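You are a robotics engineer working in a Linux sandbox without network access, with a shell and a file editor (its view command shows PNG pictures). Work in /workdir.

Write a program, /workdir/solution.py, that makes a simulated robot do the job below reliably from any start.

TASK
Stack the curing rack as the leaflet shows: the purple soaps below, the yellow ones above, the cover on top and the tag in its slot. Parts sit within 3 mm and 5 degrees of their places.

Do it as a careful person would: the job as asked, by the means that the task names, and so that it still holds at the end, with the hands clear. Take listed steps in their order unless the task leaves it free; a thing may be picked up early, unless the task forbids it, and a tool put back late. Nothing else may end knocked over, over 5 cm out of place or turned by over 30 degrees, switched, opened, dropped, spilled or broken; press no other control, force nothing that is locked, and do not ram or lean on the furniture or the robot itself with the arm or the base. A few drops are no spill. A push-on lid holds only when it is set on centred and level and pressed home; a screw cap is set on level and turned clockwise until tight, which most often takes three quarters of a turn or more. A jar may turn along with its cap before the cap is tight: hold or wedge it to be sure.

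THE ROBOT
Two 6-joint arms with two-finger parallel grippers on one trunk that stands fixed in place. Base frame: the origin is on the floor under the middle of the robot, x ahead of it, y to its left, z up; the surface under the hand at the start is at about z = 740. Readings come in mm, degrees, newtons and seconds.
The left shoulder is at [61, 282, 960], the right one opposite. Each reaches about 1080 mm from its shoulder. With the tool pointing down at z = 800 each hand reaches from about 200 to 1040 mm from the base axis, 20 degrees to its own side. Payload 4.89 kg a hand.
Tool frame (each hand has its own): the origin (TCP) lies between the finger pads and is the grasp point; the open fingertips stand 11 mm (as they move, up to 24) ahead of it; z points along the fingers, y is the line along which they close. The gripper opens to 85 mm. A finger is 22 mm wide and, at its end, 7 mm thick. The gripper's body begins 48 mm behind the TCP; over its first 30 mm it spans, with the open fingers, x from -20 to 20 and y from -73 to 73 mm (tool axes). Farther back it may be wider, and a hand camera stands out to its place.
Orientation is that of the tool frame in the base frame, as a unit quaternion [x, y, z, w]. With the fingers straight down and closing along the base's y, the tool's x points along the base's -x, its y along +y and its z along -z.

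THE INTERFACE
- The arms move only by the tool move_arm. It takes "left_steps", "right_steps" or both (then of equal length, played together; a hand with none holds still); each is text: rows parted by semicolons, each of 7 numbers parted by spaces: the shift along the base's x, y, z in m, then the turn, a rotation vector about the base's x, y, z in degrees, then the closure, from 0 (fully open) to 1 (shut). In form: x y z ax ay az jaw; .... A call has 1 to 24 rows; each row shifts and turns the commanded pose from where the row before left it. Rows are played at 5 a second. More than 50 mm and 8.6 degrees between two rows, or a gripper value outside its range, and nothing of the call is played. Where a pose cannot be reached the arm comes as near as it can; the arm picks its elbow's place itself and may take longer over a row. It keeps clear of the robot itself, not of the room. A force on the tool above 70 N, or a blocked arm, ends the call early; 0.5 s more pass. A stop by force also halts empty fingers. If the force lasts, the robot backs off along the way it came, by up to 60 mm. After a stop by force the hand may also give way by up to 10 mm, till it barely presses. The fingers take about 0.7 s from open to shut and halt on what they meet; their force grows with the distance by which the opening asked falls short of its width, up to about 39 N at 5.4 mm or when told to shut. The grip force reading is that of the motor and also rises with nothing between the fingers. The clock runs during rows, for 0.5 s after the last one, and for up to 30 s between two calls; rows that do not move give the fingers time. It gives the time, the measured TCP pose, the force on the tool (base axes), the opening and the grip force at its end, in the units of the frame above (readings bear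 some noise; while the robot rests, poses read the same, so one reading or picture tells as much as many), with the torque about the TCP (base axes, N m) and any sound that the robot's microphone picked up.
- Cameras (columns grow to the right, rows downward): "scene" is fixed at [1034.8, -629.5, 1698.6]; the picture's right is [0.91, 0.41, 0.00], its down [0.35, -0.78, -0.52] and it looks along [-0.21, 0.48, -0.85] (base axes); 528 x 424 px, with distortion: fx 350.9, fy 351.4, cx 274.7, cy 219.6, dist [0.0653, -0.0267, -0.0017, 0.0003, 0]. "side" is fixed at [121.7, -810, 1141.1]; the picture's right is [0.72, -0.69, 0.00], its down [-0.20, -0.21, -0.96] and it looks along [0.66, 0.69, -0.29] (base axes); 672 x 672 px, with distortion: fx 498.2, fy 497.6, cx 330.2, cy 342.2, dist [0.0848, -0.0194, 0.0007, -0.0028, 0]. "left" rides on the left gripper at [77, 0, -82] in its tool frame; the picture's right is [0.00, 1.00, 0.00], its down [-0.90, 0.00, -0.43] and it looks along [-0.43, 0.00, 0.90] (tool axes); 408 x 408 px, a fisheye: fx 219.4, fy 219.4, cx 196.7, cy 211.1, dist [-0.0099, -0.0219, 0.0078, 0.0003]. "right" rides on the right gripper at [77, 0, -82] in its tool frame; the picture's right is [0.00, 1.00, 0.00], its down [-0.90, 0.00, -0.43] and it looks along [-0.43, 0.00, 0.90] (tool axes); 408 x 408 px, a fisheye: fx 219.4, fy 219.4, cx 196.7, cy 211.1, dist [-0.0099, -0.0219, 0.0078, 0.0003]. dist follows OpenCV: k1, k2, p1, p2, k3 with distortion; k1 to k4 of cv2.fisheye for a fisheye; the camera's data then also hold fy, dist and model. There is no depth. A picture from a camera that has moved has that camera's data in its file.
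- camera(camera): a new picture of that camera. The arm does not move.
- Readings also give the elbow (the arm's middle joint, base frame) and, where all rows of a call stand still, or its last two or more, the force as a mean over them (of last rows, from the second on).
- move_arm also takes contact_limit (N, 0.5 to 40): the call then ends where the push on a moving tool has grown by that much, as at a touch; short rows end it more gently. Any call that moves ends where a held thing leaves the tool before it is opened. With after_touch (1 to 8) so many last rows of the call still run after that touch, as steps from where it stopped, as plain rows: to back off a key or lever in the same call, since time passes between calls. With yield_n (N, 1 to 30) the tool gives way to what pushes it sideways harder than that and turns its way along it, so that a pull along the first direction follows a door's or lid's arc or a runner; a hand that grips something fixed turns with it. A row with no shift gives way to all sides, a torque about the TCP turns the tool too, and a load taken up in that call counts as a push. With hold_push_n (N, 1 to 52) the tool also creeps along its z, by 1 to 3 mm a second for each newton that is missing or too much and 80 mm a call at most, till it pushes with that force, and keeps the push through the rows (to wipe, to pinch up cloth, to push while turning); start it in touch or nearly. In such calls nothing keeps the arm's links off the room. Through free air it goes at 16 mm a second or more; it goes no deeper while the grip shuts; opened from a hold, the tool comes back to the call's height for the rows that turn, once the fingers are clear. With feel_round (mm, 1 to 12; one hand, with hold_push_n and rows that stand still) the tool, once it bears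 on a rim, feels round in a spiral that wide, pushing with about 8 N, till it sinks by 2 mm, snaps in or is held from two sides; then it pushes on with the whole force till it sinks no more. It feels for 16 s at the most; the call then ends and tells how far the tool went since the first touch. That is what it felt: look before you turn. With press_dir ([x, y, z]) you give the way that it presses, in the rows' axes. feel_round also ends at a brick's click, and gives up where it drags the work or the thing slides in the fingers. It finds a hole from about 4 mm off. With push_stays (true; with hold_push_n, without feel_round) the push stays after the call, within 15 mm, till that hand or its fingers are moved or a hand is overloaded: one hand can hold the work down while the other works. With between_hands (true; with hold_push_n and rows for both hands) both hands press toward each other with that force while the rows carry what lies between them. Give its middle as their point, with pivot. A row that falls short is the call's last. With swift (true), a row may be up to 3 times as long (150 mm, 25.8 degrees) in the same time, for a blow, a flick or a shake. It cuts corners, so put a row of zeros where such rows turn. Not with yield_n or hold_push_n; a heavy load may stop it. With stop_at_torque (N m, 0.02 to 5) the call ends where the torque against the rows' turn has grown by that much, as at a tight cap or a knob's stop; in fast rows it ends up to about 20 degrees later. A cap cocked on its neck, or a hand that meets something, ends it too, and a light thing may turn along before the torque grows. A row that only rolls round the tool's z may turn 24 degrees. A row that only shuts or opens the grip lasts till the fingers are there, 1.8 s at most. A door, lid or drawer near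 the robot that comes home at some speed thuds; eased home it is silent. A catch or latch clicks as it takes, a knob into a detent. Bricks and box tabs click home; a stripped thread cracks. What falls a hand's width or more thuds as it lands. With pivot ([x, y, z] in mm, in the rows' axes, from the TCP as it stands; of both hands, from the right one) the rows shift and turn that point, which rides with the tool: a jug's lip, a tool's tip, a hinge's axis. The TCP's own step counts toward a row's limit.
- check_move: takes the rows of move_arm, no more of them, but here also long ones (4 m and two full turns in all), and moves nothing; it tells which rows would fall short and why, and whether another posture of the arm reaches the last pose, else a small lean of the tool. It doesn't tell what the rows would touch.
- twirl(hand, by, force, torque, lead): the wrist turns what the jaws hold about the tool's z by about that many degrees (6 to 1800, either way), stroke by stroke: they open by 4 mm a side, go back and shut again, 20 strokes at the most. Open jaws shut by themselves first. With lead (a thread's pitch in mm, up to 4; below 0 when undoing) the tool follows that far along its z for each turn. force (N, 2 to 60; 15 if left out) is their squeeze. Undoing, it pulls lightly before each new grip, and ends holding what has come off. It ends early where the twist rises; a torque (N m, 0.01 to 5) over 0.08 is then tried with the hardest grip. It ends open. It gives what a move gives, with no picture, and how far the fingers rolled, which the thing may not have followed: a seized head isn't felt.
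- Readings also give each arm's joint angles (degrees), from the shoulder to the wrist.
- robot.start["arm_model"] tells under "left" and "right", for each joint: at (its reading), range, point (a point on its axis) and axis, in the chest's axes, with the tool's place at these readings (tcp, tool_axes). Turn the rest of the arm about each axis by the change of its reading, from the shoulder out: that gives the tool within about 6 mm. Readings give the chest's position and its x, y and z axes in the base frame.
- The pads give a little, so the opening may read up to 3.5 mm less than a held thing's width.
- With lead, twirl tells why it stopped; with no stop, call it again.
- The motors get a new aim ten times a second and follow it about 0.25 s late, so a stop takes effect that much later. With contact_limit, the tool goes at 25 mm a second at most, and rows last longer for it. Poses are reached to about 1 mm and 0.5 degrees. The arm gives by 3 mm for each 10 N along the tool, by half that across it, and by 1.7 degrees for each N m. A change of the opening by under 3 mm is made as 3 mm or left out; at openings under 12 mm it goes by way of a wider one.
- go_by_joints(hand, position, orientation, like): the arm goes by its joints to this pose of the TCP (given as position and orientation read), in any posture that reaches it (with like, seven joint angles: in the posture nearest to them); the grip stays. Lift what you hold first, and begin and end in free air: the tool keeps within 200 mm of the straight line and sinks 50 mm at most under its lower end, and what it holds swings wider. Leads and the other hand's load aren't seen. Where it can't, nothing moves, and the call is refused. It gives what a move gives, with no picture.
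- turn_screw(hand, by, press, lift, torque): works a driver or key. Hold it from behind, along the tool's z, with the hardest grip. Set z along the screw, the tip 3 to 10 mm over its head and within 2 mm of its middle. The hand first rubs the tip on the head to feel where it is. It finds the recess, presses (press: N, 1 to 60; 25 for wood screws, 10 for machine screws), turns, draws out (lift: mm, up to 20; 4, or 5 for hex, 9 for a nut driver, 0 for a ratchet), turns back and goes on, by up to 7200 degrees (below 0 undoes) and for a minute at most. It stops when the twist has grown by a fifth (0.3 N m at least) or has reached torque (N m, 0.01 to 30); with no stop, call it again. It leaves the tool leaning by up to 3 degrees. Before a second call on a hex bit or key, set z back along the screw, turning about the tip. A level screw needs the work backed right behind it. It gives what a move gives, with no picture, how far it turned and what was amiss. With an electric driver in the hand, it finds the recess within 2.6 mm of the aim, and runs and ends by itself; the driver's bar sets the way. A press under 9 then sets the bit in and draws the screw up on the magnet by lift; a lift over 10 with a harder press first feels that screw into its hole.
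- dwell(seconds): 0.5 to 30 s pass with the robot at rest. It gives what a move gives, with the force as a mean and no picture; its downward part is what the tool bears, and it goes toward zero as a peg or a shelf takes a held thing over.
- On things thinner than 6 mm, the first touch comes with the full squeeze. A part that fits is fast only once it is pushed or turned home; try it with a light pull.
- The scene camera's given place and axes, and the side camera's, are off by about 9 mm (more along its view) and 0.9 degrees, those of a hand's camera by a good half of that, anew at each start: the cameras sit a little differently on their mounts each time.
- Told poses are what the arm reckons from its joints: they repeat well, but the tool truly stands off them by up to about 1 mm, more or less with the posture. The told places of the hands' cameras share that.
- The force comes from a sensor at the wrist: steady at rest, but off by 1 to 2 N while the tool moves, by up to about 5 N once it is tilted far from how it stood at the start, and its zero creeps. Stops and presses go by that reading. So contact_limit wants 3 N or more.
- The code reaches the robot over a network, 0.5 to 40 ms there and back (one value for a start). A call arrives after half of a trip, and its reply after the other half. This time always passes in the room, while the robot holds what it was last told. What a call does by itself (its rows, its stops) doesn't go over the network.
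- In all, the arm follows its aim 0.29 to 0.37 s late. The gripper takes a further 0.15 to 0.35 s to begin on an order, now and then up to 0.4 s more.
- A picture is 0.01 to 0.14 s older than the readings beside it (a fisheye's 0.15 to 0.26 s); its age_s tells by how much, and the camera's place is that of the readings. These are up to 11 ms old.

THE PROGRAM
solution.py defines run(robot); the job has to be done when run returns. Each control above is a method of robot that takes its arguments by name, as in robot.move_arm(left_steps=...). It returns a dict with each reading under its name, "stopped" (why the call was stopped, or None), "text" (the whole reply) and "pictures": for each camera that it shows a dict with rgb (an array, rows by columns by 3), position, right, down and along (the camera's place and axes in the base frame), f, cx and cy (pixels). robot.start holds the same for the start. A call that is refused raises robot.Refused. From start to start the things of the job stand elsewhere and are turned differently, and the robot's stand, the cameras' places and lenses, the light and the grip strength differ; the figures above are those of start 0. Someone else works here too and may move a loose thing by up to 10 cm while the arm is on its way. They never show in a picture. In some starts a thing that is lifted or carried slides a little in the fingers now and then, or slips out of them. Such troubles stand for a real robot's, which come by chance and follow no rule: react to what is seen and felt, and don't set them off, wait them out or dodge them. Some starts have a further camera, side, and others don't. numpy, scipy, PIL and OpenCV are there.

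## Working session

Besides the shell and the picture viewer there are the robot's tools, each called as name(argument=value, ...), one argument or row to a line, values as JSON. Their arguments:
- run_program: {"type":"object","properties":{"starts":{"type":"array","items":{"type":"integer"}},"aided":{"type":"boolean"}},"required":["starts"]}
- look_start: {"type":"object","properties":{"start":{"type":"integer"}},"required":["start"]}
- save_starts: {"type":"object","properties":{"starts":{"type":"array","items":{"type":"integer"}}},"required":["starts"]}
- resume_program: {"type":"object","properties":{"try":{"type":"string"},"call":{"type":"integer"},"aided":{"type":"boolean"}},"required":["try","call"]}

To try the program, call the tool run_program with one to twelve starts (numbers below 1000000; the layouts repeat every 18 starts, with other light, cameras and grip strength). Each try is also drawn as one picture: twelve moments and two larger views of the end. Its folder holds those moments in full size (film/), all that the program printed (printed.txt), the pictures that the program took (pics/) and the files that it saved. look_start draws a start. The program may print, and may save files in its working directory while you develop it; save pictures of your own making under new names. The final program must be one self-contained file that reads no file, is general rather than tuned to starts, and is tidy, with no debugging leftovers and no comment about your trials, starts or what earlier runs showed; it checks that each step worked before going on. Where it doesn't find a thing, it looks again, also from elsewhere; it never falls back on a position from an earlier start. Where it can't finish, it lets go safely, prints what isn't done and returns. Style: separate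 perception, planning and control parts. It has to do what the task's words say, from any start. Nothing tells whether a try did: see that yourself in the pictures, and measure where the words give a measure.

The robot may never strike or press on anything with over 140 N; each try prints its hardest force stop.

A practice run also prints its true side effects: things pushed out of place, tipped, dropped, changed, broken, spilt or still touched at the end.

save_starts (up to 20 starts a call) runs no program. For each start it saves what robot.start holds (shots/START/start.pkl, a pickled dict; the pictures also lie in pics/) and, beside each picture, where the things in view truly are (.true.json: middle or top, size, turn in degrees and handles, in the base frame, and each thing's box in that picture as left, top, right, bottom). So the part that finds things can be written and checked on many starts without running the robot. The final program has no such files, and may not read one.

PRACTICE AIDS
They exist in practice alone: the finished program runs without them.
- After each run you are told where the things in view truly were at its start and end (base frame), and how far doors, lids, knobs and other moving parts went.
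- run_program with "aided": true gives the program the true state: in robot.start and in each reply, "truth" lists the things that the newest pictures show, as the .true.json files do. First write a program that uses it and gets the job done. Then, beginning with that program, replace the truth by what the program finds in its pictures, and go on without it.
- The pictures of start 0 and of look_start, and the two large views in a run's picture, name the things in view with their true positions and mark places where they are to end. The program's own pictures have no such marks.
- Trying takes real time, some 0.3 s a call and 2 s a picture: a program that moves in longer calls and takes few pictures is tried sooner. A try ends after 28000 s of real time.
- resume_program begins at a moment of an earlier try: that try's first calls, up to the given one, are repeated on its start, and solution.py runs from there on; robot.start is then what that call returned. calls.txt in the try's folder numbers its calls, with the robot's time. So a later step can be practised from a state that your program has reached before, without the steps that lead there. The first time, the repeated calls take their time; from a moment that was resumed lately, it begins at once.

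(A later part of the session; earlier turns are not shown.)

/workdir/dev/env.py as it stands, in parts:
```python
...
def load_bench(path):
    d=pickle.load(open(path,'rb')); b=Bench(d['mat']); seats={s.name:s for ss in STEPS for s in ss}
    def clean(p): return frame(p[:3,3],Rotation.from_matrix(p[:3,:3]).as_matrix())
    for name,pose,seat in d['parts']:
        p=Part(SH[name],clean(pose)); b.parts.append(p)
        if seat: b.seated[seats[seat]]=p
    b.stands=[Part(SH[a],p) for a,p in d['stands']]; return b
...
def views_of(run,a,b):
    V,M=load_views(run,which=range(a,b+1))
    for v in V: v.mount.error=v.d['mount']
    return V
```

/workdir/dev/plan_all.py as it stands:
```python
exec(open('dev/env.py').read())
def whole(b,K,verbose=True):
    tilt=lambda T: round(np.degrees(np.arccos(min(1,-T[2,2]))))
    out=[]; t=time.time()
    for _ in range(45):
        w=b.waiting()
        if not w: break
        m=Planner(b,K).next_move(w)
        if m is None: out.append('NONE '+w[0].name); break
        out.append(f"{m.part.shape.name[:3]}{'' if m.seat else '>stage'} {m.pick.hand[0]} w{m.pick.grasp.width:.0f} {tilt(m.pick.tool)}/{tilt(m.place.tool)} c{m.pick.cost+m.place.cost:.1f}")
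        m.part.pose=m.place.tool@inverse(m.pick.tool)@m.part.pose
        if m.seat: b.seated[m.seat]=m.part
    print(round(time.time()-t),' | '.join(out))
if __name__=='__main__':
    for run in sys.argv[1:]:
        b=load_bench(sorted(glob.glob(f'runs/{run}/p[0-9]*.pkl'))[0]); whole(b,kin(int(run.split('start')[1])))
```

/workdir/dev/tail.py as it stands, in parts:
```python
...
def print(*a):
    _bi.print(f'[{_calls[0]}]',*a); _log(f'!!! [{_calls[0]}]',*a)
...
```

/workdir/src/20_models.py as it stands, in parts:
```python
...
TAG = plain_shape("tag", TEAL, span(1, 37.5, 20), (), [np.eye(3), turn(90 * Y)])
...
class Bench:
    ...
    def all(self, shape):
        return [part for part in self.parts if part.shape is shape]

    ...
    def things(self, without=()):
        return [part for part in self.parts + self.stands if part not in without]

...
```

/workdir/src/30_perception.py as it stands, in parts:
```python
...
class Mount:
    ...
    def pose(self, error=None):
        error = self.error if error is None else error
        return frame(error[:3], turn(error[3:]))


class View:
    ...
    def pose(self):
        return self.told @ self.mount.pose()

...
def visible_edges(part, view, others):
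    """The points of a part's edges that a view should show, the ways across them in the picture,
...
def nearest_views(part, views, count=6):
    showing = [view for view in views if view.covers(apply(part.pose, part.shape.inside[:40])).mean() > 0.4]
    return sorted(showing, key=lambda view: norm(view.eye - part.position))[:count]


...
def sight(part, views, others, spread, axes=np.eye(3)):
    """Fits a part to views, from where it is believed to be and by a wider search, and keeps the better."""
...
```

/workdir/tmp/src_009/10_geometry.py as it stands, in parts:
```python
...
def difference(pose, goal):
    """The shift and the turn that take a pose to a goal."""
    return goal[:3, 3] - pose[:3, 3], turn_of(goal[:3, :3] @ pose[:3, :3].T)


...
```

View /workdir/runs/019_start22/film.png

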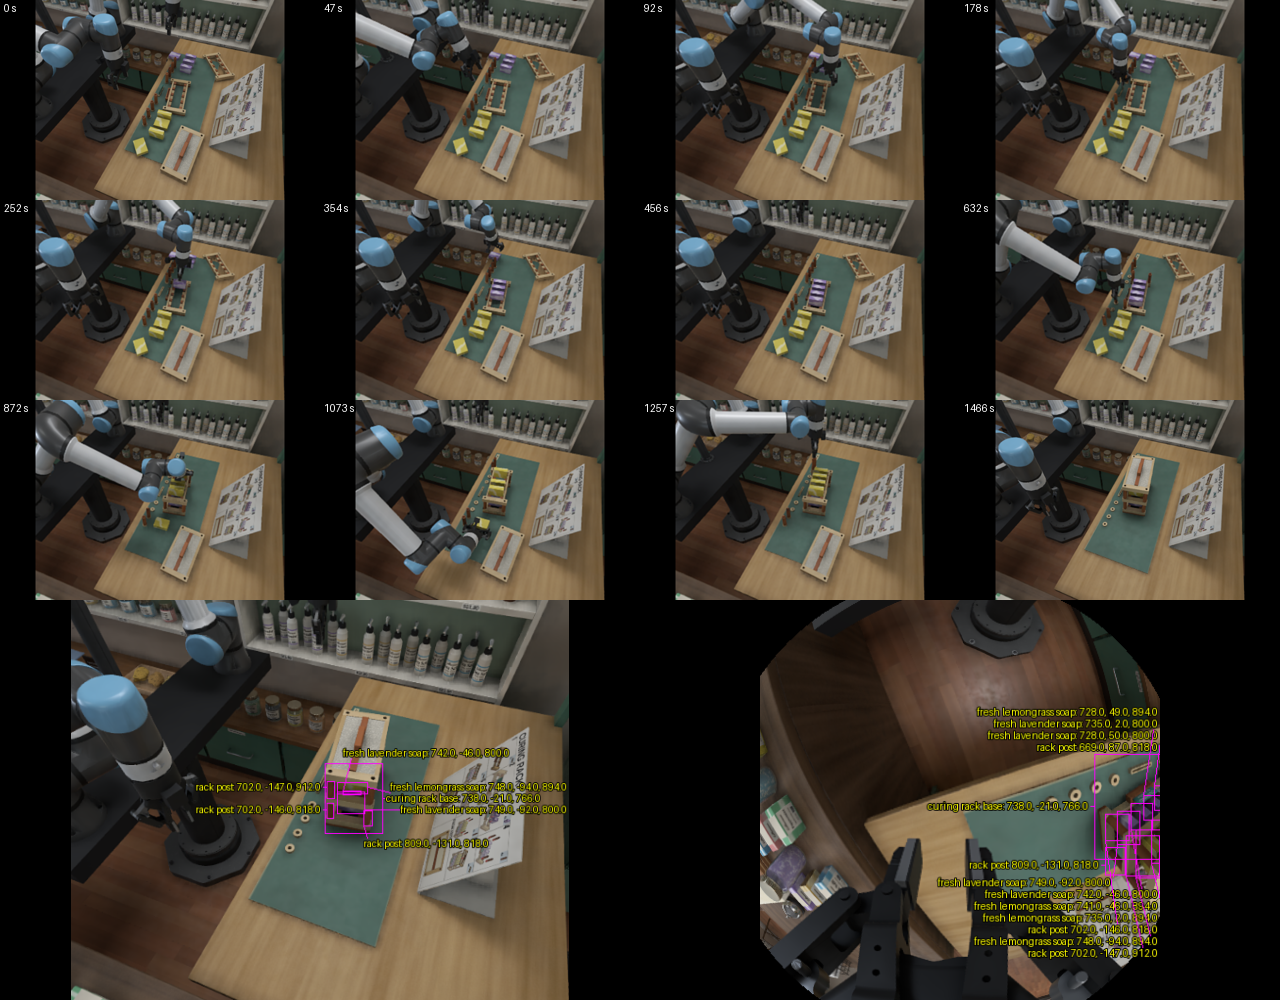

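```bash
cd /workdir && cat runs/019_start22/log.txt | cut -c1-170
```

```text
calibrated 0.82 10 [-5.17  2.99  1.8  -0.27  0.75  0.36]
calibrated 0.86 10 [ 6.83 -2.8   1.04 -0.64 -0.35  0.17]
stock [57] v0-23 lacking {} stands 9
move [57] t147 tag [625. -16. 769.] tag left 2.0 [-0. -0. -1.] [-0. -0. -1.] cpu0
     v24 tag: e0.60 c0.94 n93 [ 0.04 -0.31  0.  ] [ 0.    0.01 -0.58]
     v25 tag: e0.79 c0.93 n112 [-0.23 -0.01  0.01] [-0.    0.    0.27]
     v26 base: e0.80 c0.91 n650 [0.08 0.62 0.02] [ 0.   -0.    0.07]
     v27 base: e0.80 c0.88 n596 [-0.05 -0.12  0.  ] [ 0.   -0.    0.04]
   lower [0. 0. 0.] True at [ 0.41 -0.39 -0.01] [0.6 0.3 1.5] w 1.9
     v28 tag: e0.81 c0.92 n139 [-0.01 -0.03  0.03] [ 0.2  -1.32  0.08]
move [78] t214 purple soap [718. 224. 778.] purple soap 4 left 26.0 [-0.  0. -1.] [ 0. -0. -1.] cpu1
     v29 purple soap: e0.73 c0.93 n121 [ 0.39  0.6  -0.04] [-0.   -0.01 -0.47]
     v30 purple soap: e0.76 c0.91 n140 [-0.09  0.25 -0.04] [ 0.   -0.   -0.12]
     v31 hand purple soap: e0.86 c0.92 n125 
     v31 base: e0.79 c0.78 n866 [-0.16  0.34 -0.  ] [-0.   -0.   -0.12]
     v32 hand purple soap: e0.82 c0.92 n124 
     v32 base: e0.80 c0.85 n788 [ 0.05  0.16 -0.03] [-0.   -0.    0.12]
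   lower [0. 0. 0.] True at [-0.14  0.03 -0.08] [0.7 0.6 1.3] w 25.9
     v33 purple soap: e0.69 c0.96 n127 [-0.35 -0.07  0.09] [ 0.3  -0.35  0.17]
move [99] t264 purple soap [718. 284. 778.] purple soap 2 left 26.0 [-0.  0. -1.] [ 0. -0. -1.] cpu1
     v34 purple soap: e0.62 c0.94 n120 [ 0.41  1.06 -0.03] [-0.   -0.01  0.07]
     v35 purple soap: e0.74 c0.90 n141 [ 0.14 -0.16 -0.05] [ 0.01  0.   -0.45]
     v36 purple soap: e0.97 c0.91 n120 [ 0.69 -0.33  1.11] [ 0.08 -0.6  -0.05]
     v36 hand purple soap: e0.97 c0.91 n120 SLID [ 0.69 -0.    1.11] [ 0.  -0.6 -0. ]
     v36 base: e0.80 c0.57 n768 [-0.09 -0.34 -0.02] [-0.    0.   -0.01]
     v37 hand purple soap: e0.87 c0.96 n120 
     v37 base: e0.85 c0.64 n641 [-0.23  0.42 -0.03] [ 0.   -0.   -0.01]
   lower [0. 0. 0.] True at [ 0.03 -0.08 -1.14] [0.4 0.7 3.7] w 25.9
     v38 purple soap: e0.73 c0.96 n120 [-0.29 -0.24 -0.19] [0.17 0.05 0.39]
move [120] t314 purple soap [718. 344. 778.] purple soap 3 left 26.0 [-0. -0. -1.] [ 0. -0. -1.] cpu1
     v39 purple soap: e0.75 c0.95 n122 [ 0.53  0.76 -0.04] [-0.   -0.01  0.06]
     v40 purple soap: e0.71 c0.93 n142 [ 0.08  0.24 -0.03] [-0.   -0.   -0.27]
     v41 hand purple soap: e0.83 c0.88 n122 
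     v41 base: e0.78 c0.61 n748 [ 0.33 -0.28  0.04] [-0.   -0.   -0.02]
     v42 hand purple soap: e0.88 c0.94 n122 
     v42 base: e0.78 c0.68 n648 [-0.19 -0.08  0.01] [-0.   -0.    0.06]
   lower [0. 0. 0.] True at [ 0.03 -0.3   0.13] [1.5 0.  1. ] w 25.9
     v43 purple soap: e0.75 c0.97 n133 [-0.84 -0.55 -0.23] [0.02 0.46 0.13]
move [141] t353 purple soap [594. 352. 761.] None left 80.0 [ 0.05  0.45 -0.89] [-0.45 -0.78 -0.42] cpu3
     v44 purple soap: e0.74 c0.97 n197 [-0.61  0.7   0.16] [ 0.05 -0.    0.03]
     v45 purple soap: e0.71 c0.97 n197 [0.01 0.09 0.1 ] [-0.   -0.01  0.01]
     v46 purple soap: e0.79 c0.71 n164 [-0.76  0.36 -0.09] [ 0.03  2.32 -0.02]
     v46 hand purple soap: e0.79 c0.71 n164 SLID [-0.76 -0.   -0.09] [ 0.    2.32 -0.  ]
move [159] t395 purple soap [723. 194. 778.] purple soap 1 left 26.0 [-0. -0. -1.] [ 0. -0. -1.] cpu0
     v47 purple soap: e0.69 c0.96 n120 [-0.34 -0.52 -0.03] [-0.   -0.01 -0.55]
     v48 purple soap: e0.65 c0.94 n143 [-0.07 -0.04 -0.03] [-0.01  0.01 -0.48]
     v49 hand purple soap: e0.85 c0.87 n123 
     v49 base: e0.71 c0.44 n526 [-0.06 -0.04 -0.  ] [ 0.   -0.    0.02]
     v50 hand purple soap: e0.80 c0.95 n124 
     v50 base: e0.72 c0.56 n475 [ 0.15  0.34 -0.01] [-0.    0.   -0.09]
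   lower [0. 0. 0.] True at [-0.19  1.14  0.16] [1.6 0.7 0.7] w 25.9
     v51 purple soap: e0.65 c0.97 n125 [ 0.13  0.43 -0.02] [-0.04 -0.78 -0.2 ]
move [180] t440 post [630.  78. 795.] lower post 3 right 20.0 [-0. -0. -1.] [ 0. -0. -1.] cpu8
     v52 post: e0.86 c0.97 n131 [ 0.76 -0.03 -0.02] [ 0.01 -0.03  0.  ]
     v53 post: e0.85 c0.97 n135 [-0.31  0.01 -0.04] [-0.01 -0.02 -0.  ]
     v54 hand post: e0.94 c0.95 n89 
     v54 base: e0.91 c0.70 n487 [ 0.21 -0.93 -0.01] [ 0.   -0.   -0.04]
     v55 hand post: e0.86 c0.93 n88 
     v55 base: e0.88 c0.71 n324 [ 0.14 -0.29 -0.03] [ 0.   -0.   -0.04]
   lower [0. 0. 0.] True at [0.28 0.22 0.11] [1.  0.1 0.5] w 19.6
     v56 post: e0.83 c0.98 n134 [ 0.56 -0.38  0.03] [-0.11 -0.28  0.  ]
move [202] t490 post [ 630. -167.  795.] lower post 4 left 20.0 [ 0. -0. -1.] [ 0. -0. -1.] cpu7
     v57 post: e0.83 c0.97 n133 [ 0.39  0.73 -0.03] [-0.03  0.   -0.  ]
     v58 post: e0.74 c0.97 n134 [-0.29  0.16 -0.02] [-0.05  0.    0.  ]
     v59 post: e0.70 c0.88 n91 [-0.64 -0.4   0.77] [-0.04  0.15 -0.  ]
     v59 hand post: e0.65 c0.87 n91 
     v59 base: e0.63 c0.62 n612 [-0.45  0.44  0.  ] [ 0.   -0.    0.05]
     v60 post: e0.77 c0.89 n90 [-0.07 -0.45 -0.15] [-0.    0.12 -0.  ]
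     v60 hand post: e0.77 c0.89 n90 
     v60 base: e0.72 c0.72 n409 [ 0.35  0.82 -0.  ] [-0.    0.    0.01]
   lower [0. 0. 0.] True at [-0.03  0.28  0.11] [0.5 0.3 0.4] w 19.6
     v61 post: e0.83 c0.98 n131 [-0.44 -0.45 -0.2 ] [-0.38 -0.09 -0.  ]
move [225] t536 post [630. 134. 795.] lower post 1 left 20.0 [ 0.  0. -1.] [ 0. -0. -1.] cpu5
     v62 post: e0.70 c0.98 n132 [ 0.23 -0.46 -0.03] [-0.02 -0.01 -0.  ]
     v63 post: e0.70 c0.98 n134 [-0.31  0.11 -0.04] [-0.03 -0.01  0.  ]
     v64 hand post: e0.81 c0.95 n90 
     v64 base: e0.84 c0.36 n481 [-0.25 -0.37  0.01] [-0.   -0.   -0.08]
     v65 hand post: e0.80 c0.88 n90 
     v65 base: e0.94 c0.50 n354 [-0.02  0.34 -0.01] [-0.   -0.    0.12]
   lower [0. 0. 0.] True at [0.41 0.46 0.29] [ 0.5 -0.3  0.5] w 19.6
     v66 post: e0.83 c0.97 n120 [ 0.08 -0.01 -0.68] [-0.13 -0.49  0.  ]
move [245] t585 post [ 630. -111.  795.] lower post 2 right 20.0 [-0. -0. -1.] [ 0. -0. -1.] cpu4
     v67 post: e0.94 c0.97 n132 [ 0.32 -0.13 -0.05] [-0.01 -0.03  0.  ]
     v68 post: e0.96 c0.97 n135 [ 0.02 -0.05 -0.06] [ 0.   -0.02  0.  ]
     v69 hand post: e0.87 c0.91 n87 
     v69 base: e0.87 c0.34 n412 [ 0.29 -1.17 -0.03] [-0.   -0.   -0.06]
     v70 post: e0.77 c0.93 n87 [-0.19 -1.41 -0.04] [-0.05 -0.04  0.  ]
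     v70 hand post: e0.77 c0.84 n87 
     v70 base: e0.89 c0.46 n261 [ 0.3  -0.2   0.02] [-0.   -0.   -0.01]
   lower [0. 0. 0.] True at [0.72 0.27 0.25] [1.5 0.8 1.1] w 19.6
     v71 post: e0.88 c0.97 n136 [ 0.78 -0.43 -0.24] [-0.29 -0.17 -0.  ]
move [267] t639 tray [919. 356. 749.] tray left 25.5 [ 0.  0. -1.] [ 0. -0. -1.] cpu0
     v72 tray: e0.78 c0.93 n746 [ 0.76  0.6  -0.03] [ 0.01  0.   -0.01]
     v73 tray: e0.77 c0.93 n619 [ 0.06  0.06 -0.03] [ 0.   -0.01  0.01]
     v74 tray: e0.70 c0.88 n454 [ 0.03 -0.08  0.32] [-0.01 -0.28 -0.08]
     v74 hand tray: e0.73 c0.87 n454 
     v74 base: e0.80 c0.80 n251 [-0.7   0.75 -0.  ] [-0.   -0.    0.06]
     v75 tray: e0.76 c0.89 n450 [ 0.14 -0.32  0.13] [-0.05 -0.32 -0.03]
     v75 hand tray: e0.77 c0.89 n448 
     v75 base: e0.72 c0.51 n167 [ 0.16  0.18 -0.03] [-0.  0. -0.]
   lower [0. 0. 0.] True at [ 0.16 -0.06  0.1 ] [0.3 0.8 3.5] w 25.6
     v76 tray: e0.83 c0.91 n639 [ 0.15 -0.21 -0.16] [-0.01 -0.28 -0.14]
move [290] t703 yellow soap [ 718. -317.  778.] yellow soap 1 right 26.0 [ 0. -0. -1.] [ 0. -0. -1.] cpu2
     v77 yellow soap: e0.90 c0.86 n144 [ 0.38 -0.05 -0.07] [ 0.    0.01 -0.05]
     v78 yellow soap: e0.90 c0.87 n165 [ 0.08 -0.04 -0.08] [-0.    0.02 -0.  ]
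     v79 yellow soap: e0.87 c0.84 n128 [ 0.23 -1.22  6.77] [-0.09 -0.8  -0.09]
     v79 hand yellow soap: e0.87 c0.84 n128 SLID [0.23 0.   6.77] [-0.  -0.8 -0. ]
     v79 tray: e0.84 c0.91 n743 [ 0.4  -1.22  0.04] [ 0.   -0.   -0.11]
     v80 hand yellow soap: e0.82 c0.80 n130 
     v80 tray: e0.86 c0.93 n730 [-0.28  0.    0.05] [ 0.   -0.   -0.05]
   lower [0. 0. 0.] True at [0.08 0.05 0.39] [0.4 0.5 0.7] w 25.9
     v81 yellow soap: e0.82 c0.86 n146 [-0.13 -0.63 -0.19] [ 0.23 -0.39 -0.12]
move [312] t754 yellow soap [ 718. -197.  777.] yellow soap 2 right 80.0 [-0.    0.23 -0.97] [-0.04  0.26 -0.97] cpu1
     v82 yellow soap: e0.74 c0.82 n140 [ 0.24  0.48 -0.09] [ 0.01  0.01 -0.92]
     v83 yellow soap: e0.72 c0.85 n141 [-0.09  0.39  0.05] [ 0.01  0.03 -0.3 ]
     v84 yellow soap: e0.81 c0.85 n142 [-0.67  0.7   0.45] [-0.09 -0.79  0.06]
     v84 hand yellow soap: e0.70 c0.83 n143 
     v84 tray: e0.80 c0.92 n394 [-0.06  0.02 -0.04] [ 0.    0.   -0.02]
     v85 yellow soap: e0.52 c0.81 n86 [-0.    0.06 -1.56] [0.   8.61 0.  ]
     v85 hand yellow soap: e0.48 c0.79 n82 
     v85 tray: e0.95 c0.97 n199 [-0.2   0.23 -0.07] [0.   0.   0.05]
   lower [0. 0. 0.] True at [0.18 0.1  0.54] [-0.1  0.2 -0.2] w 80.0
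     v86 yellow soap: e0.92 c0.82 n138 [-0.86  0.7  -0.43] [1.2  0.3  0.16]
move [333] t805 yellow soap [ 667. -409.  762.] yellow soap 4 right 80.0 [ 0.52  0.48 -0.71] [-0.1   0.7  -0.71] cpu1
     v87 yellow soap: e0.93 c0.81 n197 [-0.07  0.17 -0.33] [ 0.    0.   -0.32]
     v88 yellow soap: e0.80 c0.84 n197 [ 0.42  0.06 -0.17] [ 0.03 -0.02 -0.07]
     v89 yellow soap: e0.78 c0.74 n93 [-3.57 -0.69 -0.26] [-0.02  1.45 -0.02]
     v89 hand yellow soap: e0.78 c0.74 n93 SLID [-3.57  0.   -0.26] [-0.    1.45  0.  ]
     v89 tray: e0.75 c0.91 n316 [-0.09 -0.91 -0.01] [-0.   -0.    0.03]
     v90 hand yellow soap: e0.86 c0.72 n93 
     v90 tray: e0.78 c0.88 n385 [ 0.13  0.04 -0.03] [-0.   -0.   -0.04]
   lower [0. 0. 0.] False at [-0.91  0.24  6.66] [ 0.   0.7 -3. ] w 80.0
     v91 hand yellow soap: e0.86 c0.71 n95 
     v91 tray: e0.76 c0.91 n407 [-0.01  0.23 -0.02] [-0.   -0.    0.05]
   lower [0. 0. 0.] True at [ 0.38 -1.1   0.37] [-0.2  0.  -1. ] w 80.0
     v92 yellow soap: e0.84 c0.75 n102 [-0.64  0.37 -0.02] [-0.19 -0.15 -0.23]
move [361] t879 yellow soap [ 719. -243.  762.] yellow soap 3 right 80.0 [-0.03  0.82 -0.57] [-0.08  0.57 -0.82] cpu1
     v93 yellow soap: e0.82 c0.82 n185 [-0.47 -0.86 -0.08] [0.   0.   0.19]
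     v94 yellow soap: e0.81 c0.82 n190 [ 0.12 -0.11 -0.12] [-0.01  0.    0.19]
     v95 yellow soap: e0.53 c0.89 n157 [ 2.7   0.4  -0.23] [ 0.04  1.55 -0.04]
     v95 hand yellow soap: e0.44 c0.86 n154 
     v95 tray: e0.76 c0.88 n163 [-0.18  0.84  0.05] [ 0.    0.   -0.07]
     v96 yellow soap: e0.57 c0.95 n83 [0.66 0.11 1.96] [ 0.05  1.75 -0.05]
     v96 hand yellow soap: e0.51 c0.89 n85 
   lower [0. 0. 0.] False at [-0.15  0.42  3.66] [-0.6  1.6 -0.3] w 80.0
     v97 yellow soap: e0.59 c0.92 n83 [0.33 0.13 1.71] [ 0.03  1.01 -0.03]
     v97 hand yellow soap: e0.46 c0.87 n84 
   lower [0. 0. 0.] False at [-0.28  0.06  3.64] [-0.6  1.4 -0.6] w 80.0
   lower [1. 0. 0.] False at [1.28 0.34 3.8 ] [-0.2  1.8  0. ] w 80.0
   lower [-0.8  0.6  0. ] False at [-0.17  0.89  3.88] [-0.5  1.   0.2] w 80.0
   lower [ 0.3 -1.   0. ] False at [-0.49 -0.55  3.67] [-0.2  1.9 -0.4] w 80.0
   lower [0.3 1.  0. ] False at [0.7  0.76 3.67] [ 0.2  0.9 -0.6] w 80.0
   lower [-0.8 -0.6  0. ] False at [-0.58 -0.03  3.84] [-0.4  0.8  0.2] w 80.0
     v98 yellow soap: e0.62 c0.94 n82 [0.32 0.07 1.86] [ 0.03  0.75 -0.03]
     v98 hand yellow soap: e0.44 c0.90 n84 
   lower [0. 0. 0.] False at [0.88 0.06 3.86] [ 0.1  1.  -0.1] w 80.0
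   lower [2. 0. 0.] False at [ 1.45 -0.1   3.45] [-0.3  0.7 -0.7] w 80.0
   lower [-1.4  1.4  0. ] False at [-1.25  1.2   3.75] [ 0.6  0.7 -0.1] w 80.0
   lower [-0. -2.  0.] False at [-0.3  -0.75  3.77] [-0.3  2.4  0. ] w 80.0
   lower [1.4 1.4 0. ] False at [1.75 1.41 3.65] [0.  0.2 0.1] w 80.0
   lower [-2.  0.  0.] False at [-1.66  0.21  3.55] [ 1.1  1.  -0.2] w 80.0
   lower [ 1.4 -1.4  0. ] False at [ 2.08 -0.41  3.76] [-0.7  1.6 -0.1] w 80.0
   lower [0. 2. 0.] False at [0.2  1.45 3.56] [0. 0. 0.] w 80.0
   lower [-1.4 -1.4  0. ] False at [-1.51 -1.17  3.7 ] [ 0.6  2.3 -0.8] w 80.0
!!! [444] Trouble: the yellow soap does not go in.
     v99 hand yellow soap: e0.81 c0.81 n154 
stock [489] v100-113 lacking {} stands 9
move [489] t1219 yellow soap [ 718. -244.  762.] yellow soap 3 right 80.0 [-0.03  0.82 -0.57] [-0.08  0.57 -0.82] cpu1
     v114 yellow soap: e0.86 c0.82 n181 [ 0.17 -0.   -0.11] [-0.    0.   -0.81]
     v115 yellow soap: e0.76 c0.82 n187 [-0.25 -0.16 -0.1 ] [ 0.01 -0.    0.69]
     v116 yellow soap: e0.87 c0.87 n156 [2.62 0.39 2.11] [ 0.08  4.63 -0.08]
     v116 hand yellow soap: e0.87 c0.87 n156 SLID [2.62 0.   2.11] [ 0.    4.63 -0.  ]
     v116 tray: e0.80 c0.88 n156 [0.02 0.43 0.02] [ 0.   -0.   -0.08]
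     v117 hand yellow soap: e0.92 c0.98 n85 
   lower [0. 0. 0.] True at [ 0.26 -0.77  1.44] [-0.1  0.6  0.2] w 80.0
     v118 yellow soap: e0.86 c0.92 n114 [-0.68  0.03 -0.21] [0.13 0.01 0.1 ]
move [511] t1287 post [629. 189. 795.] upper post 3 right 20.0 [-0.  0. -1.] [ 0.  0. -1.] cpu4
     v119 post: e0.91 c0.97 n133 [ 1.07 -0.9  -0.03] [-0.01 -0.03 -0.  ]
     v120 post: e0.96 c0.98 n135 [ 0.21  0.29 -0.04] [ 0.   -0.03  0.  ]
     v121 hand post: e0.92 c0.95 n87 
     v121 tray: e0.88 c0.83 n386 [ 0.09 -0.31 -0.02] [ 0.   -0.    0.01]
     v122 hand post: e0.84 c0.92 n87 
     v122 tray: e0.85 c0.87 n250 [-0.05 -0.1  -0.01] [-0.  0. -0.]
   lower [0. 0. 0.] True at [-0.2   0.13  0.21] [0.4 0.5 1.3] w 19.9
     v123 post: e0.84 c0.98 n134 [-0.02 -0.55 -0.42] [-0.07 -0.2  -0.  ]
move [531] t1340 post [ 630. -222.  795.] upper post 4 right 20.0 [-0.  0. -1.] [ 0.  0. -1.] cpu3
     v124 post: e0.95 c0.96 n131 [ 0.2   0.2  -0.05] [ 0.01 -0.04 -0.  ]
     v125 post: e0.87 c0.96 n135 [ 0.09  0.08 -0.06] [-0.01 -0.04 -0.  ]
     v126 hand post: e0.79 c0.92 n87 
     v126 tray: e0.90 c0.72 n355 [ 0.25 -0.17  0.02] [ 0.   -0.    0.07]
     v127 post: e0.68 c0.90 n87 [-0.3  -1.11 -0.47] [-0.12 -0.16 -0.  ]
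     v127 hand post: e0.68 c0.90 n87 SLID [-0.3  -0.   -0.47] [-0.   -0.16  0.  ]
     v127 tray: e0.92 c0.81 n268 [-0.21  0.21  0.01] [ 0.    0.   -0.01]
   lower [0. 0. 0.] True at [-0.42  0.64  0.91] [0.1 0.5 1.4] w 19.6
     v128 post: e0.90 c0.97 n129 [ 0.71 -0.77 -0.47] [ 0.04 -0.38 -0.  ]
move [551] t1391 post [629. 244. 795.] upper post 1 left 20.0 [-0.  0. -1.] [ 0.  0. -1.] cpu2
     v129 post: e0.92 c0.96 n131 [ 0.49 -0.09 -0.05] [-0.01 -0.02 -0.  ]
     v130 post: e0.78 c0.98 n133 [-0.08  0.04 -0.04] [-0.   -0.01 -0.  ]
     v131 hand post: e0.92 c0.96 n88 
     v131 tray: e0.76 c0.76 n344 [-0.18  1.18  0.01] [ 0.    0.   -0.04]
     v132 hand post: e0.87 c0.95 n89 
     v132 tray: e0.83 c0.88 n248 [-0.03  0.08  0.  ] [0.   0.   0.09]
   lower [0. 0. 0.] True at [ 0.12  0.48 -0.05] [ 1.2 -0.6  2.1] w 19.9
     v133 post: e0.82 c0.96 n120 [ 0.19  0.41 -0.78] [-0.01 -0.37 -0.  ]
move [572] t1442 post [ 629. -277.  795.] upper post 2 right 20.0 [-0.  0. -1.] [ 0.  0. -1.] cpu1
     v134 post: e0.95 c0.97 n131 [ 0.43  0.58 -0.05] [ 0.01 -0.05 -0.  ]
     v135 post: e0.96 c0.97 n135 [-0.03 -0.4  -0.08] [-0.01 -0.03 -0.  ]
     v136 post: e0.77 c0.98 n88 [-0.01 -0.83  0.11] [-0.1  -0.06  0.  ]
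     v136 hand post: e0.76 c0.95 n88 
     v136 tray: e0.83 c0.86 n347 [ 0.16 -1.13 -0.02] [-0.   -0.    0.05]
     v137 hand post: e0.80 c0.92 n88 
     v137 tray: e0.92 c0.90 n196 [0.08 0.08 0.04] [-0.   -0.    0.04]
   lower [0. 0. 0.] True at [-0.15  0.2   0.48] [0.5 0.3 1.3] w 19.9
     v138 post: e0.89 c0.97 n134 [ 0.52 -0.51 -0.43] [-0.24 -0.23 -0.  ]
move [594] t1490 cover [ 880. -354.  745.] cover right 18.0 [ 0.01  0.04 -1.  ] [ 0.  0. -1.] cpu0
     v139 cover: e0.91 c1.00 n717 [ 0.24 -0.11 -0.02] [-0.02  0.   -0.02]
     v140 cover: e0.89 c1.00 n507 [-0.17  0.18 -0.  ] [-0.    0.03  0.01]
     v141 cover: e0.93 c1.00 n440 [ 2.51  0.82 -0.1 ] [-0.04  0.08  0.08]
     v141 hand cover: e0.93 c1.00 n440 SLID [ 2.51 -0.   -0.1 ] [ 0.    0.08 -0.  ]
     v141 tray: e0.79 c0.94 n123 [ 0.21  0.   -0.01] [-0.   -0.   -0.04]
     v142 hand cover: e0.89 c1.00 n440 
   lower [0. 0. 0.] True at [ 0.22 -0.11  0.45] [0.4 0.2 0.8] w 18.0
     v143 cover: e0.87 c1.00 n547 [-0.42 -0.48 -0.28] [ 0.02  0.11 -0.01]
!!! [621] The rack is stacked.
end 621 1559
```

View /workdir/runs/019_start29/film.png

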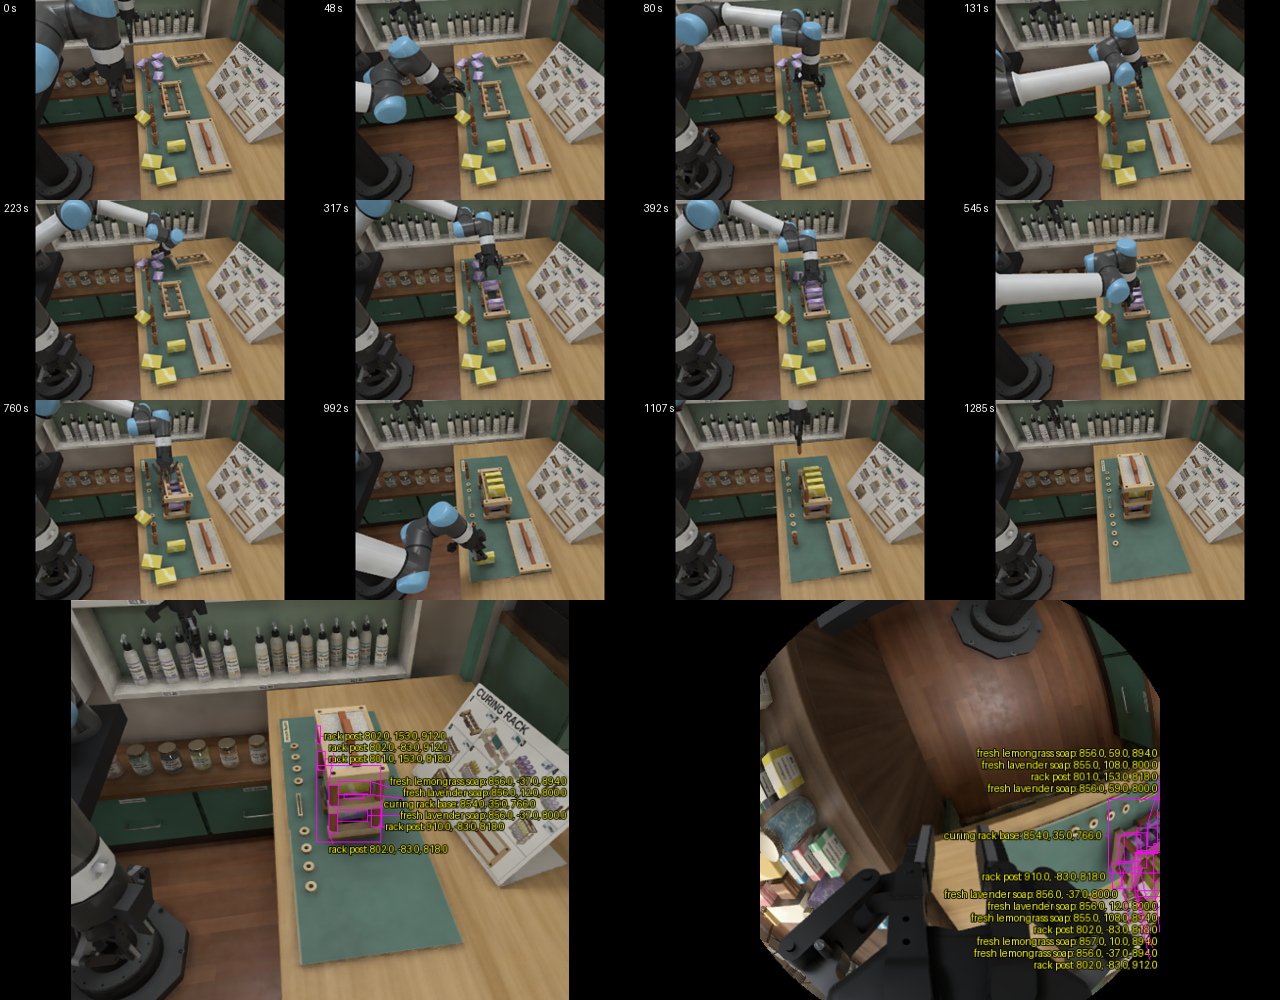

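```bash
cd /workdir
cp -r src tmp/src_019; cat > dev/brief.sh <<'EOF'
#!/bin/bash
# brief log: moves, slides, failed lowers, troubles
for r in "$@"; do echo "== $r"; grep -E "^(move|!!!|stock|calib|end|   (lost|new|shifted|stop|sound))|SLID|False|gone\?" runs/$r/log.txt | sed -E 's/ +/ /g; s/\[ /[/g; s/ cpu[0-9]+//' | cut -c1-150; done
EOF
chmod +x dev/brief.sh; dev/brief.sh 019_start29; grep -E " (tag|cover)" runs/019_start29/log.txt; ls runs/019_start29/film
```

```text
== 019_start29
calibrated 0.87 10 [5.78 -3.42 -5.03 -0.07 0.5 -0.18]
calibrated 0.84 9 [-1.07 5.25 -8.5 -0.09 0.01 0.54]
stock [60] v0-23 lacking {} stands 9
move [60] t151 tag [726. 35. 769.] tag right 2.0 [-0. -0. -1.] [-0. 0. -1.]
move [79] t212 purple soap [821. 460. 762.] purple soap 4 left 80.0 [-0.3 0.64 -0.71] [-0. -0.71 -0.71]
move [102] t273 purple soap [706. 394. 760.] purple soap 1 left 80.0 [0.49 -0.27 -0.83] [-0. -0.82 -0.57]
 v36 hand purple soap: e0.89 c0.77 n160 SLID [0.22 -0. -2.5 ] [0. -0.73 0. ]
move [124] t329 purple soap [805. 363. 762.] None left 58.0 [0. 0. -1.] [-0. 0. -1.]
move [141] t363 purple soap [822. 386. 762.] purple soap 2 left 80.0 [-0.01 0.71 -0.71] [0. -0.71 -0.71]
move [163] t409 purple soap [798. 241. 762.] None left 80.0 [-0. 0. -1.] [-0. 0. -1.]
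move [178] t441 purple soap [824. 246. 762.] purple soap 3 left 80.0 [0.01 -0.82 -0.57] [0. -0.57 -0.82]
move [201] t501 post [731. -60. 795.] lower post 4 right 20.0 [-0. -0. -1.] [-0. -0. -1.]
move [224] t548 post [731. 130. 795.] lower post 3 left 20.0 [-0. 0. -1.] [-0. -0. -1.]
move [245] t598 post [731. -115. 795.] lower post 2 right 20.0 [0.25 -0.06 -0.97] [0.25 0.07 -0.97]
move [267] t654 post [731. 185. 795.] lower post 1 left 20.0 [0.25 0.07 -0.97] [0.25 -0.07 -0.97]
move [290] t702 tray [1036. 390. 749.] tray left 25.5 [0.44 0.08 -0.89] [0. -0.5 -0.87]
move [313] t767 yellow soap [819. -265. 778.] yellow soap 1 right 26.0 [0.26 0. -0.97] [0.26 0. -0.97]
move [336] t826 yellow soap [685. -73. 760.] yellow soap 3 right 80.0 [0.72 0.4 -0.57] [-0. 0.71 -0.71]
 v88 hand yellow soap: e0.99 c0.77 n154 SLID [-0.96 0. -1.07] [0. 0.05 -0. ]
move [359] t886 yellow soap [755. -383. 762.] yellow soap 2 right 80.0 [-0.04 0.82 -0.57] [-0. 0.57 -0.82]
 v92 hand yellow soap: e0.90 c0.83 n157 SLID [-1.16 -0. 2.63] [0. -2.39 0. ]
move [381] t948 yellow soap [707. -315. 762.] None right 80.0 [0.19 0.68 -0.71] [-0.01 0.71 -0.71]
 v97 hand yellow soap: e0.87 c0.80 n152 SLID [-2.29 0. 1.83] [-0. 0.14 0. ]
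move [397] t991 yellow soap [762. -315. 778.] yellow soap 4 right 26.0 [0.42 0.01 -0.91] [0.42 0. -0.91]
move [418] t1042 post [731. -170. 795.] upper post 4 right 20.0 [0. -0. -1.] [0. -0. -1.]
move [439] t1088 post [731. 240. 795.] upper post 3 left 20.0 [0. 0. -1.] [0. -0. -1.]
move [461] t1138 post [731. 295. 795.] upper post 1 left 20.0 [0.26 0. -0.97] [0.25 -0.07 -0.97]
move [482] t1186 post [731. -225. 795.] upper post 2 right 20.0 [0.26 0. -0.97] [0.25 0.07 -0.97]
move [504] t1233 cover [958. -260. 749.] cover right 18.0 [0. 0.71 -0.71] [-0. 0.71 -0.71]
 v126 hand cover: e0.93 c0.98 n370 SLID [-0.01 -0. 1.46] [-0. -0.17 -0. ]
!!! [529] The rack is stacked.
end 529 1304
move [60] t151 tag [726.  35. 769.] tag right 2.0 [-0. -0. -1.] [-0.  0. -1.] cpu0
     v24 tag: e0.94 c0.96 n89 [0.32 0.04 0.  ] [ 0.   -0.01 -0.28]
     v25 tag: e0.85 c0.93 n115 [-0.08  0.12  0.01] [-0.   -0.01  0.34]
     v28 tag: e0.99 c0.90 n142 [ 0.6  -0.02  0.1 ] [-0.   -0.31 -0.13]
move [504] t1233 cover [ 958. -260.  749.] cover right 18.0 [ 0.    0.71 -0.71] [-0.    0.71 -0.71] cpu0
     v123 cover: e0.86 c0.99 n496 [ 0.55 -0.47 -0.11] [-0.02  0.01  0.09]
     v124 cover: e0.95 c0.99 n385 [ 0.16 -0.25 -0.15] [-0.06  0.01  0.03]
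     v125 hand cover: e0.82 c0.96 n370 
     v126 cover: e0.93 c0.98 n370 [-0.01  0.88  1.46] [-0.02 -0.17  0.1 ]
     v126 hand cover: e0.93 c0.98 n370 SLID [-0.01 -0.    1.46] [-0.   -0.17 -0.  ]
     v127 cover: e0.94 c0.99 n391 [ 0.44 -0.06 -0.32] [-0.45  0.12  0.11]
00_0s.png
01_48s.png
02_80s.png
03_131s.png
04_223s.png
05_317s.png
06_392s.png
07_545s.png
08_760s.png
09_992s.png
10_1107s.png
11_1285s.png
```

```bash
cd /workdir && sed -n '200,247p' runs/019_start29/calls.txt | cut -c1-110; head -c 300 runs/019_start29/calls.txt
```

```text
200 502.0 s move_arm
201 502.0 s camera
202 514.9 s move_arm
203 517.0 s move_arm
204 519.8 s move_arm
205 525.3 s move_arm
206 526.2 s move_arm
207 526.2 s camera
208 529.0 s move_arm
209 532.0 s move_arm
210 532.0 s camera
211 535.6 s move_arm
212 537.6 s move_arm
213 539.9 s move_arm
214 543.0 s move_arm
215 543.0 s camera
216 545.5 s move_arm
217 547.1 s move_arm
218 547.1 s camera
219 548.8 s move_arm
220 550.0 s move_arm
221 553.3 s move_arm
222 555.3 s move_arm
223 558.4 s move_arm
224 558.4 s camera
225 570.0 s move_arm
226 571.1 s move_arm
227 576.2 s move_arm
228 576.2 s camera
229 578.7 s move_arm
230 581.8 s move_arm
231 581.8 s camera
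232 585.3 s move_arm
233 587.6 s move_arm
234 590.1 s move_arm
235 593.4 s move_arm
236 593.4 s camera
237 596.2 s move_arm
238 597.9 s move_arm
239 597.9 s camera
240 599.6 s move_arm
241 600.9 s move_arm
242 604.1 s move_arm
243 606.2 s move_arm
244 609.3 s move_arm
245 609.3 s camera
246 619.5 s move_arm
247 621.9 s move_arm
1 4.7 s move_arm
2 8.2 s move_arm
3 8.2 s camera
4 13.1 s move_arm
5 13.1 s camera
6 16.2 s move_arm
7 16.2 s camera
8 20.7 s move_arm
9 20.8 s camera
10 23.6 s move_arm
11 23.7 s camera
12 28.4 s move_arm
13 28.4 s camera
14 33.9 s move_arm
15 36.5 s move_arm
16 42.0 s move_arm
17 43.3 s move_arm
1
```

```bash
cd /workdir && cat > dev/t14.py <<'EOF'
exec(open('dev/env.py').read())
for run,ps in [('019_start22',(29,52,72,87,114,139)),('019_start29',(29,56,76,100,123))]:
    files=sorted(glob.glob(f'runs/{run}/p[0-9]*.pkl'))
    for f,g_ in list(zip(files,files[1:]))[1::3]:
        a=int(f[-7:-4]); b=load_bench(f); V=views_of(run,a,a+9)
        tag=b.all(TAG)[0]; Vs=[v for v in nearest_views(tag,V) if len(visible_edges(tag,v,b.things())[0])>30]
        if not Vs: continue
        s=sight(tag,Vs,b.things(),(1,1,1,0.5,8,1),tag.pose[:3,:3]); d=difference(tag.pose,s.pose); A=tag.pose[:3,:3].T
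        print(run,a,len(Vs),f'{s.edges:.2f} {s.colour:.2f}',s.count,A@d[0],A@d[1])
EOF
python3 dev/t14.py
```

```text
019_start22 29 6 0.67 0.82 765 [ 0.54 -0.04  0.07] [ 0.01 -0.97  0.23]
019_start22 44 6 0.60 0.50 761 [0.58 0.1  0.01] [-0.01 -0.54  0.31]
019_start22 57 6 0.54 0.42 685 [-0.11  0.68 -0.04] [-0.04  0.92  0.06]
019_start22 72 6 0.59 0.21 644 [0.81 0.07 0.21] [-0.01 -2.41  0.16]
019_start22 119 6 0.56 0.35 561 [ 0.54  0.29 -0.02] [-0.02  0.8   0.06]
019_start22 134 3 0.66 0.71 215 [0.31 0.02 0.27] [-0.01  4.   -0.05]
019_start29 29 3 0.33 0.04 315 [ 0.01  0.02 -0.09] [-0.01  0.3  -0.08]
019_start29 42 4 0.66 0.24 382 [-0.18  0.28  0.48] [-0.01  1.33 -0.45]
019_start29 55 6 0.56 0.55 685 [ 0.96 -0.07  0.15] [ 0.04  1.41 -0.15]
019_start29 70 6 0.39 0.22 703 [0.33 0.15 0.36] [ 0.03  0.6  -0.04]
019_start29 85 2 0.86 0.82 186 [0.13 0.06 0.13] [ 0.03  0.7  -0.33]
019_start29 98 6 0.58 0.44 681 [ 0.28  0.08 -0.09] [ 0.04 -0.98 -0.09]
019_start29 113 6 0.64 0.18 725 [-0.42  0.04  0.73] [ 0.    2.98 -0.31]
```

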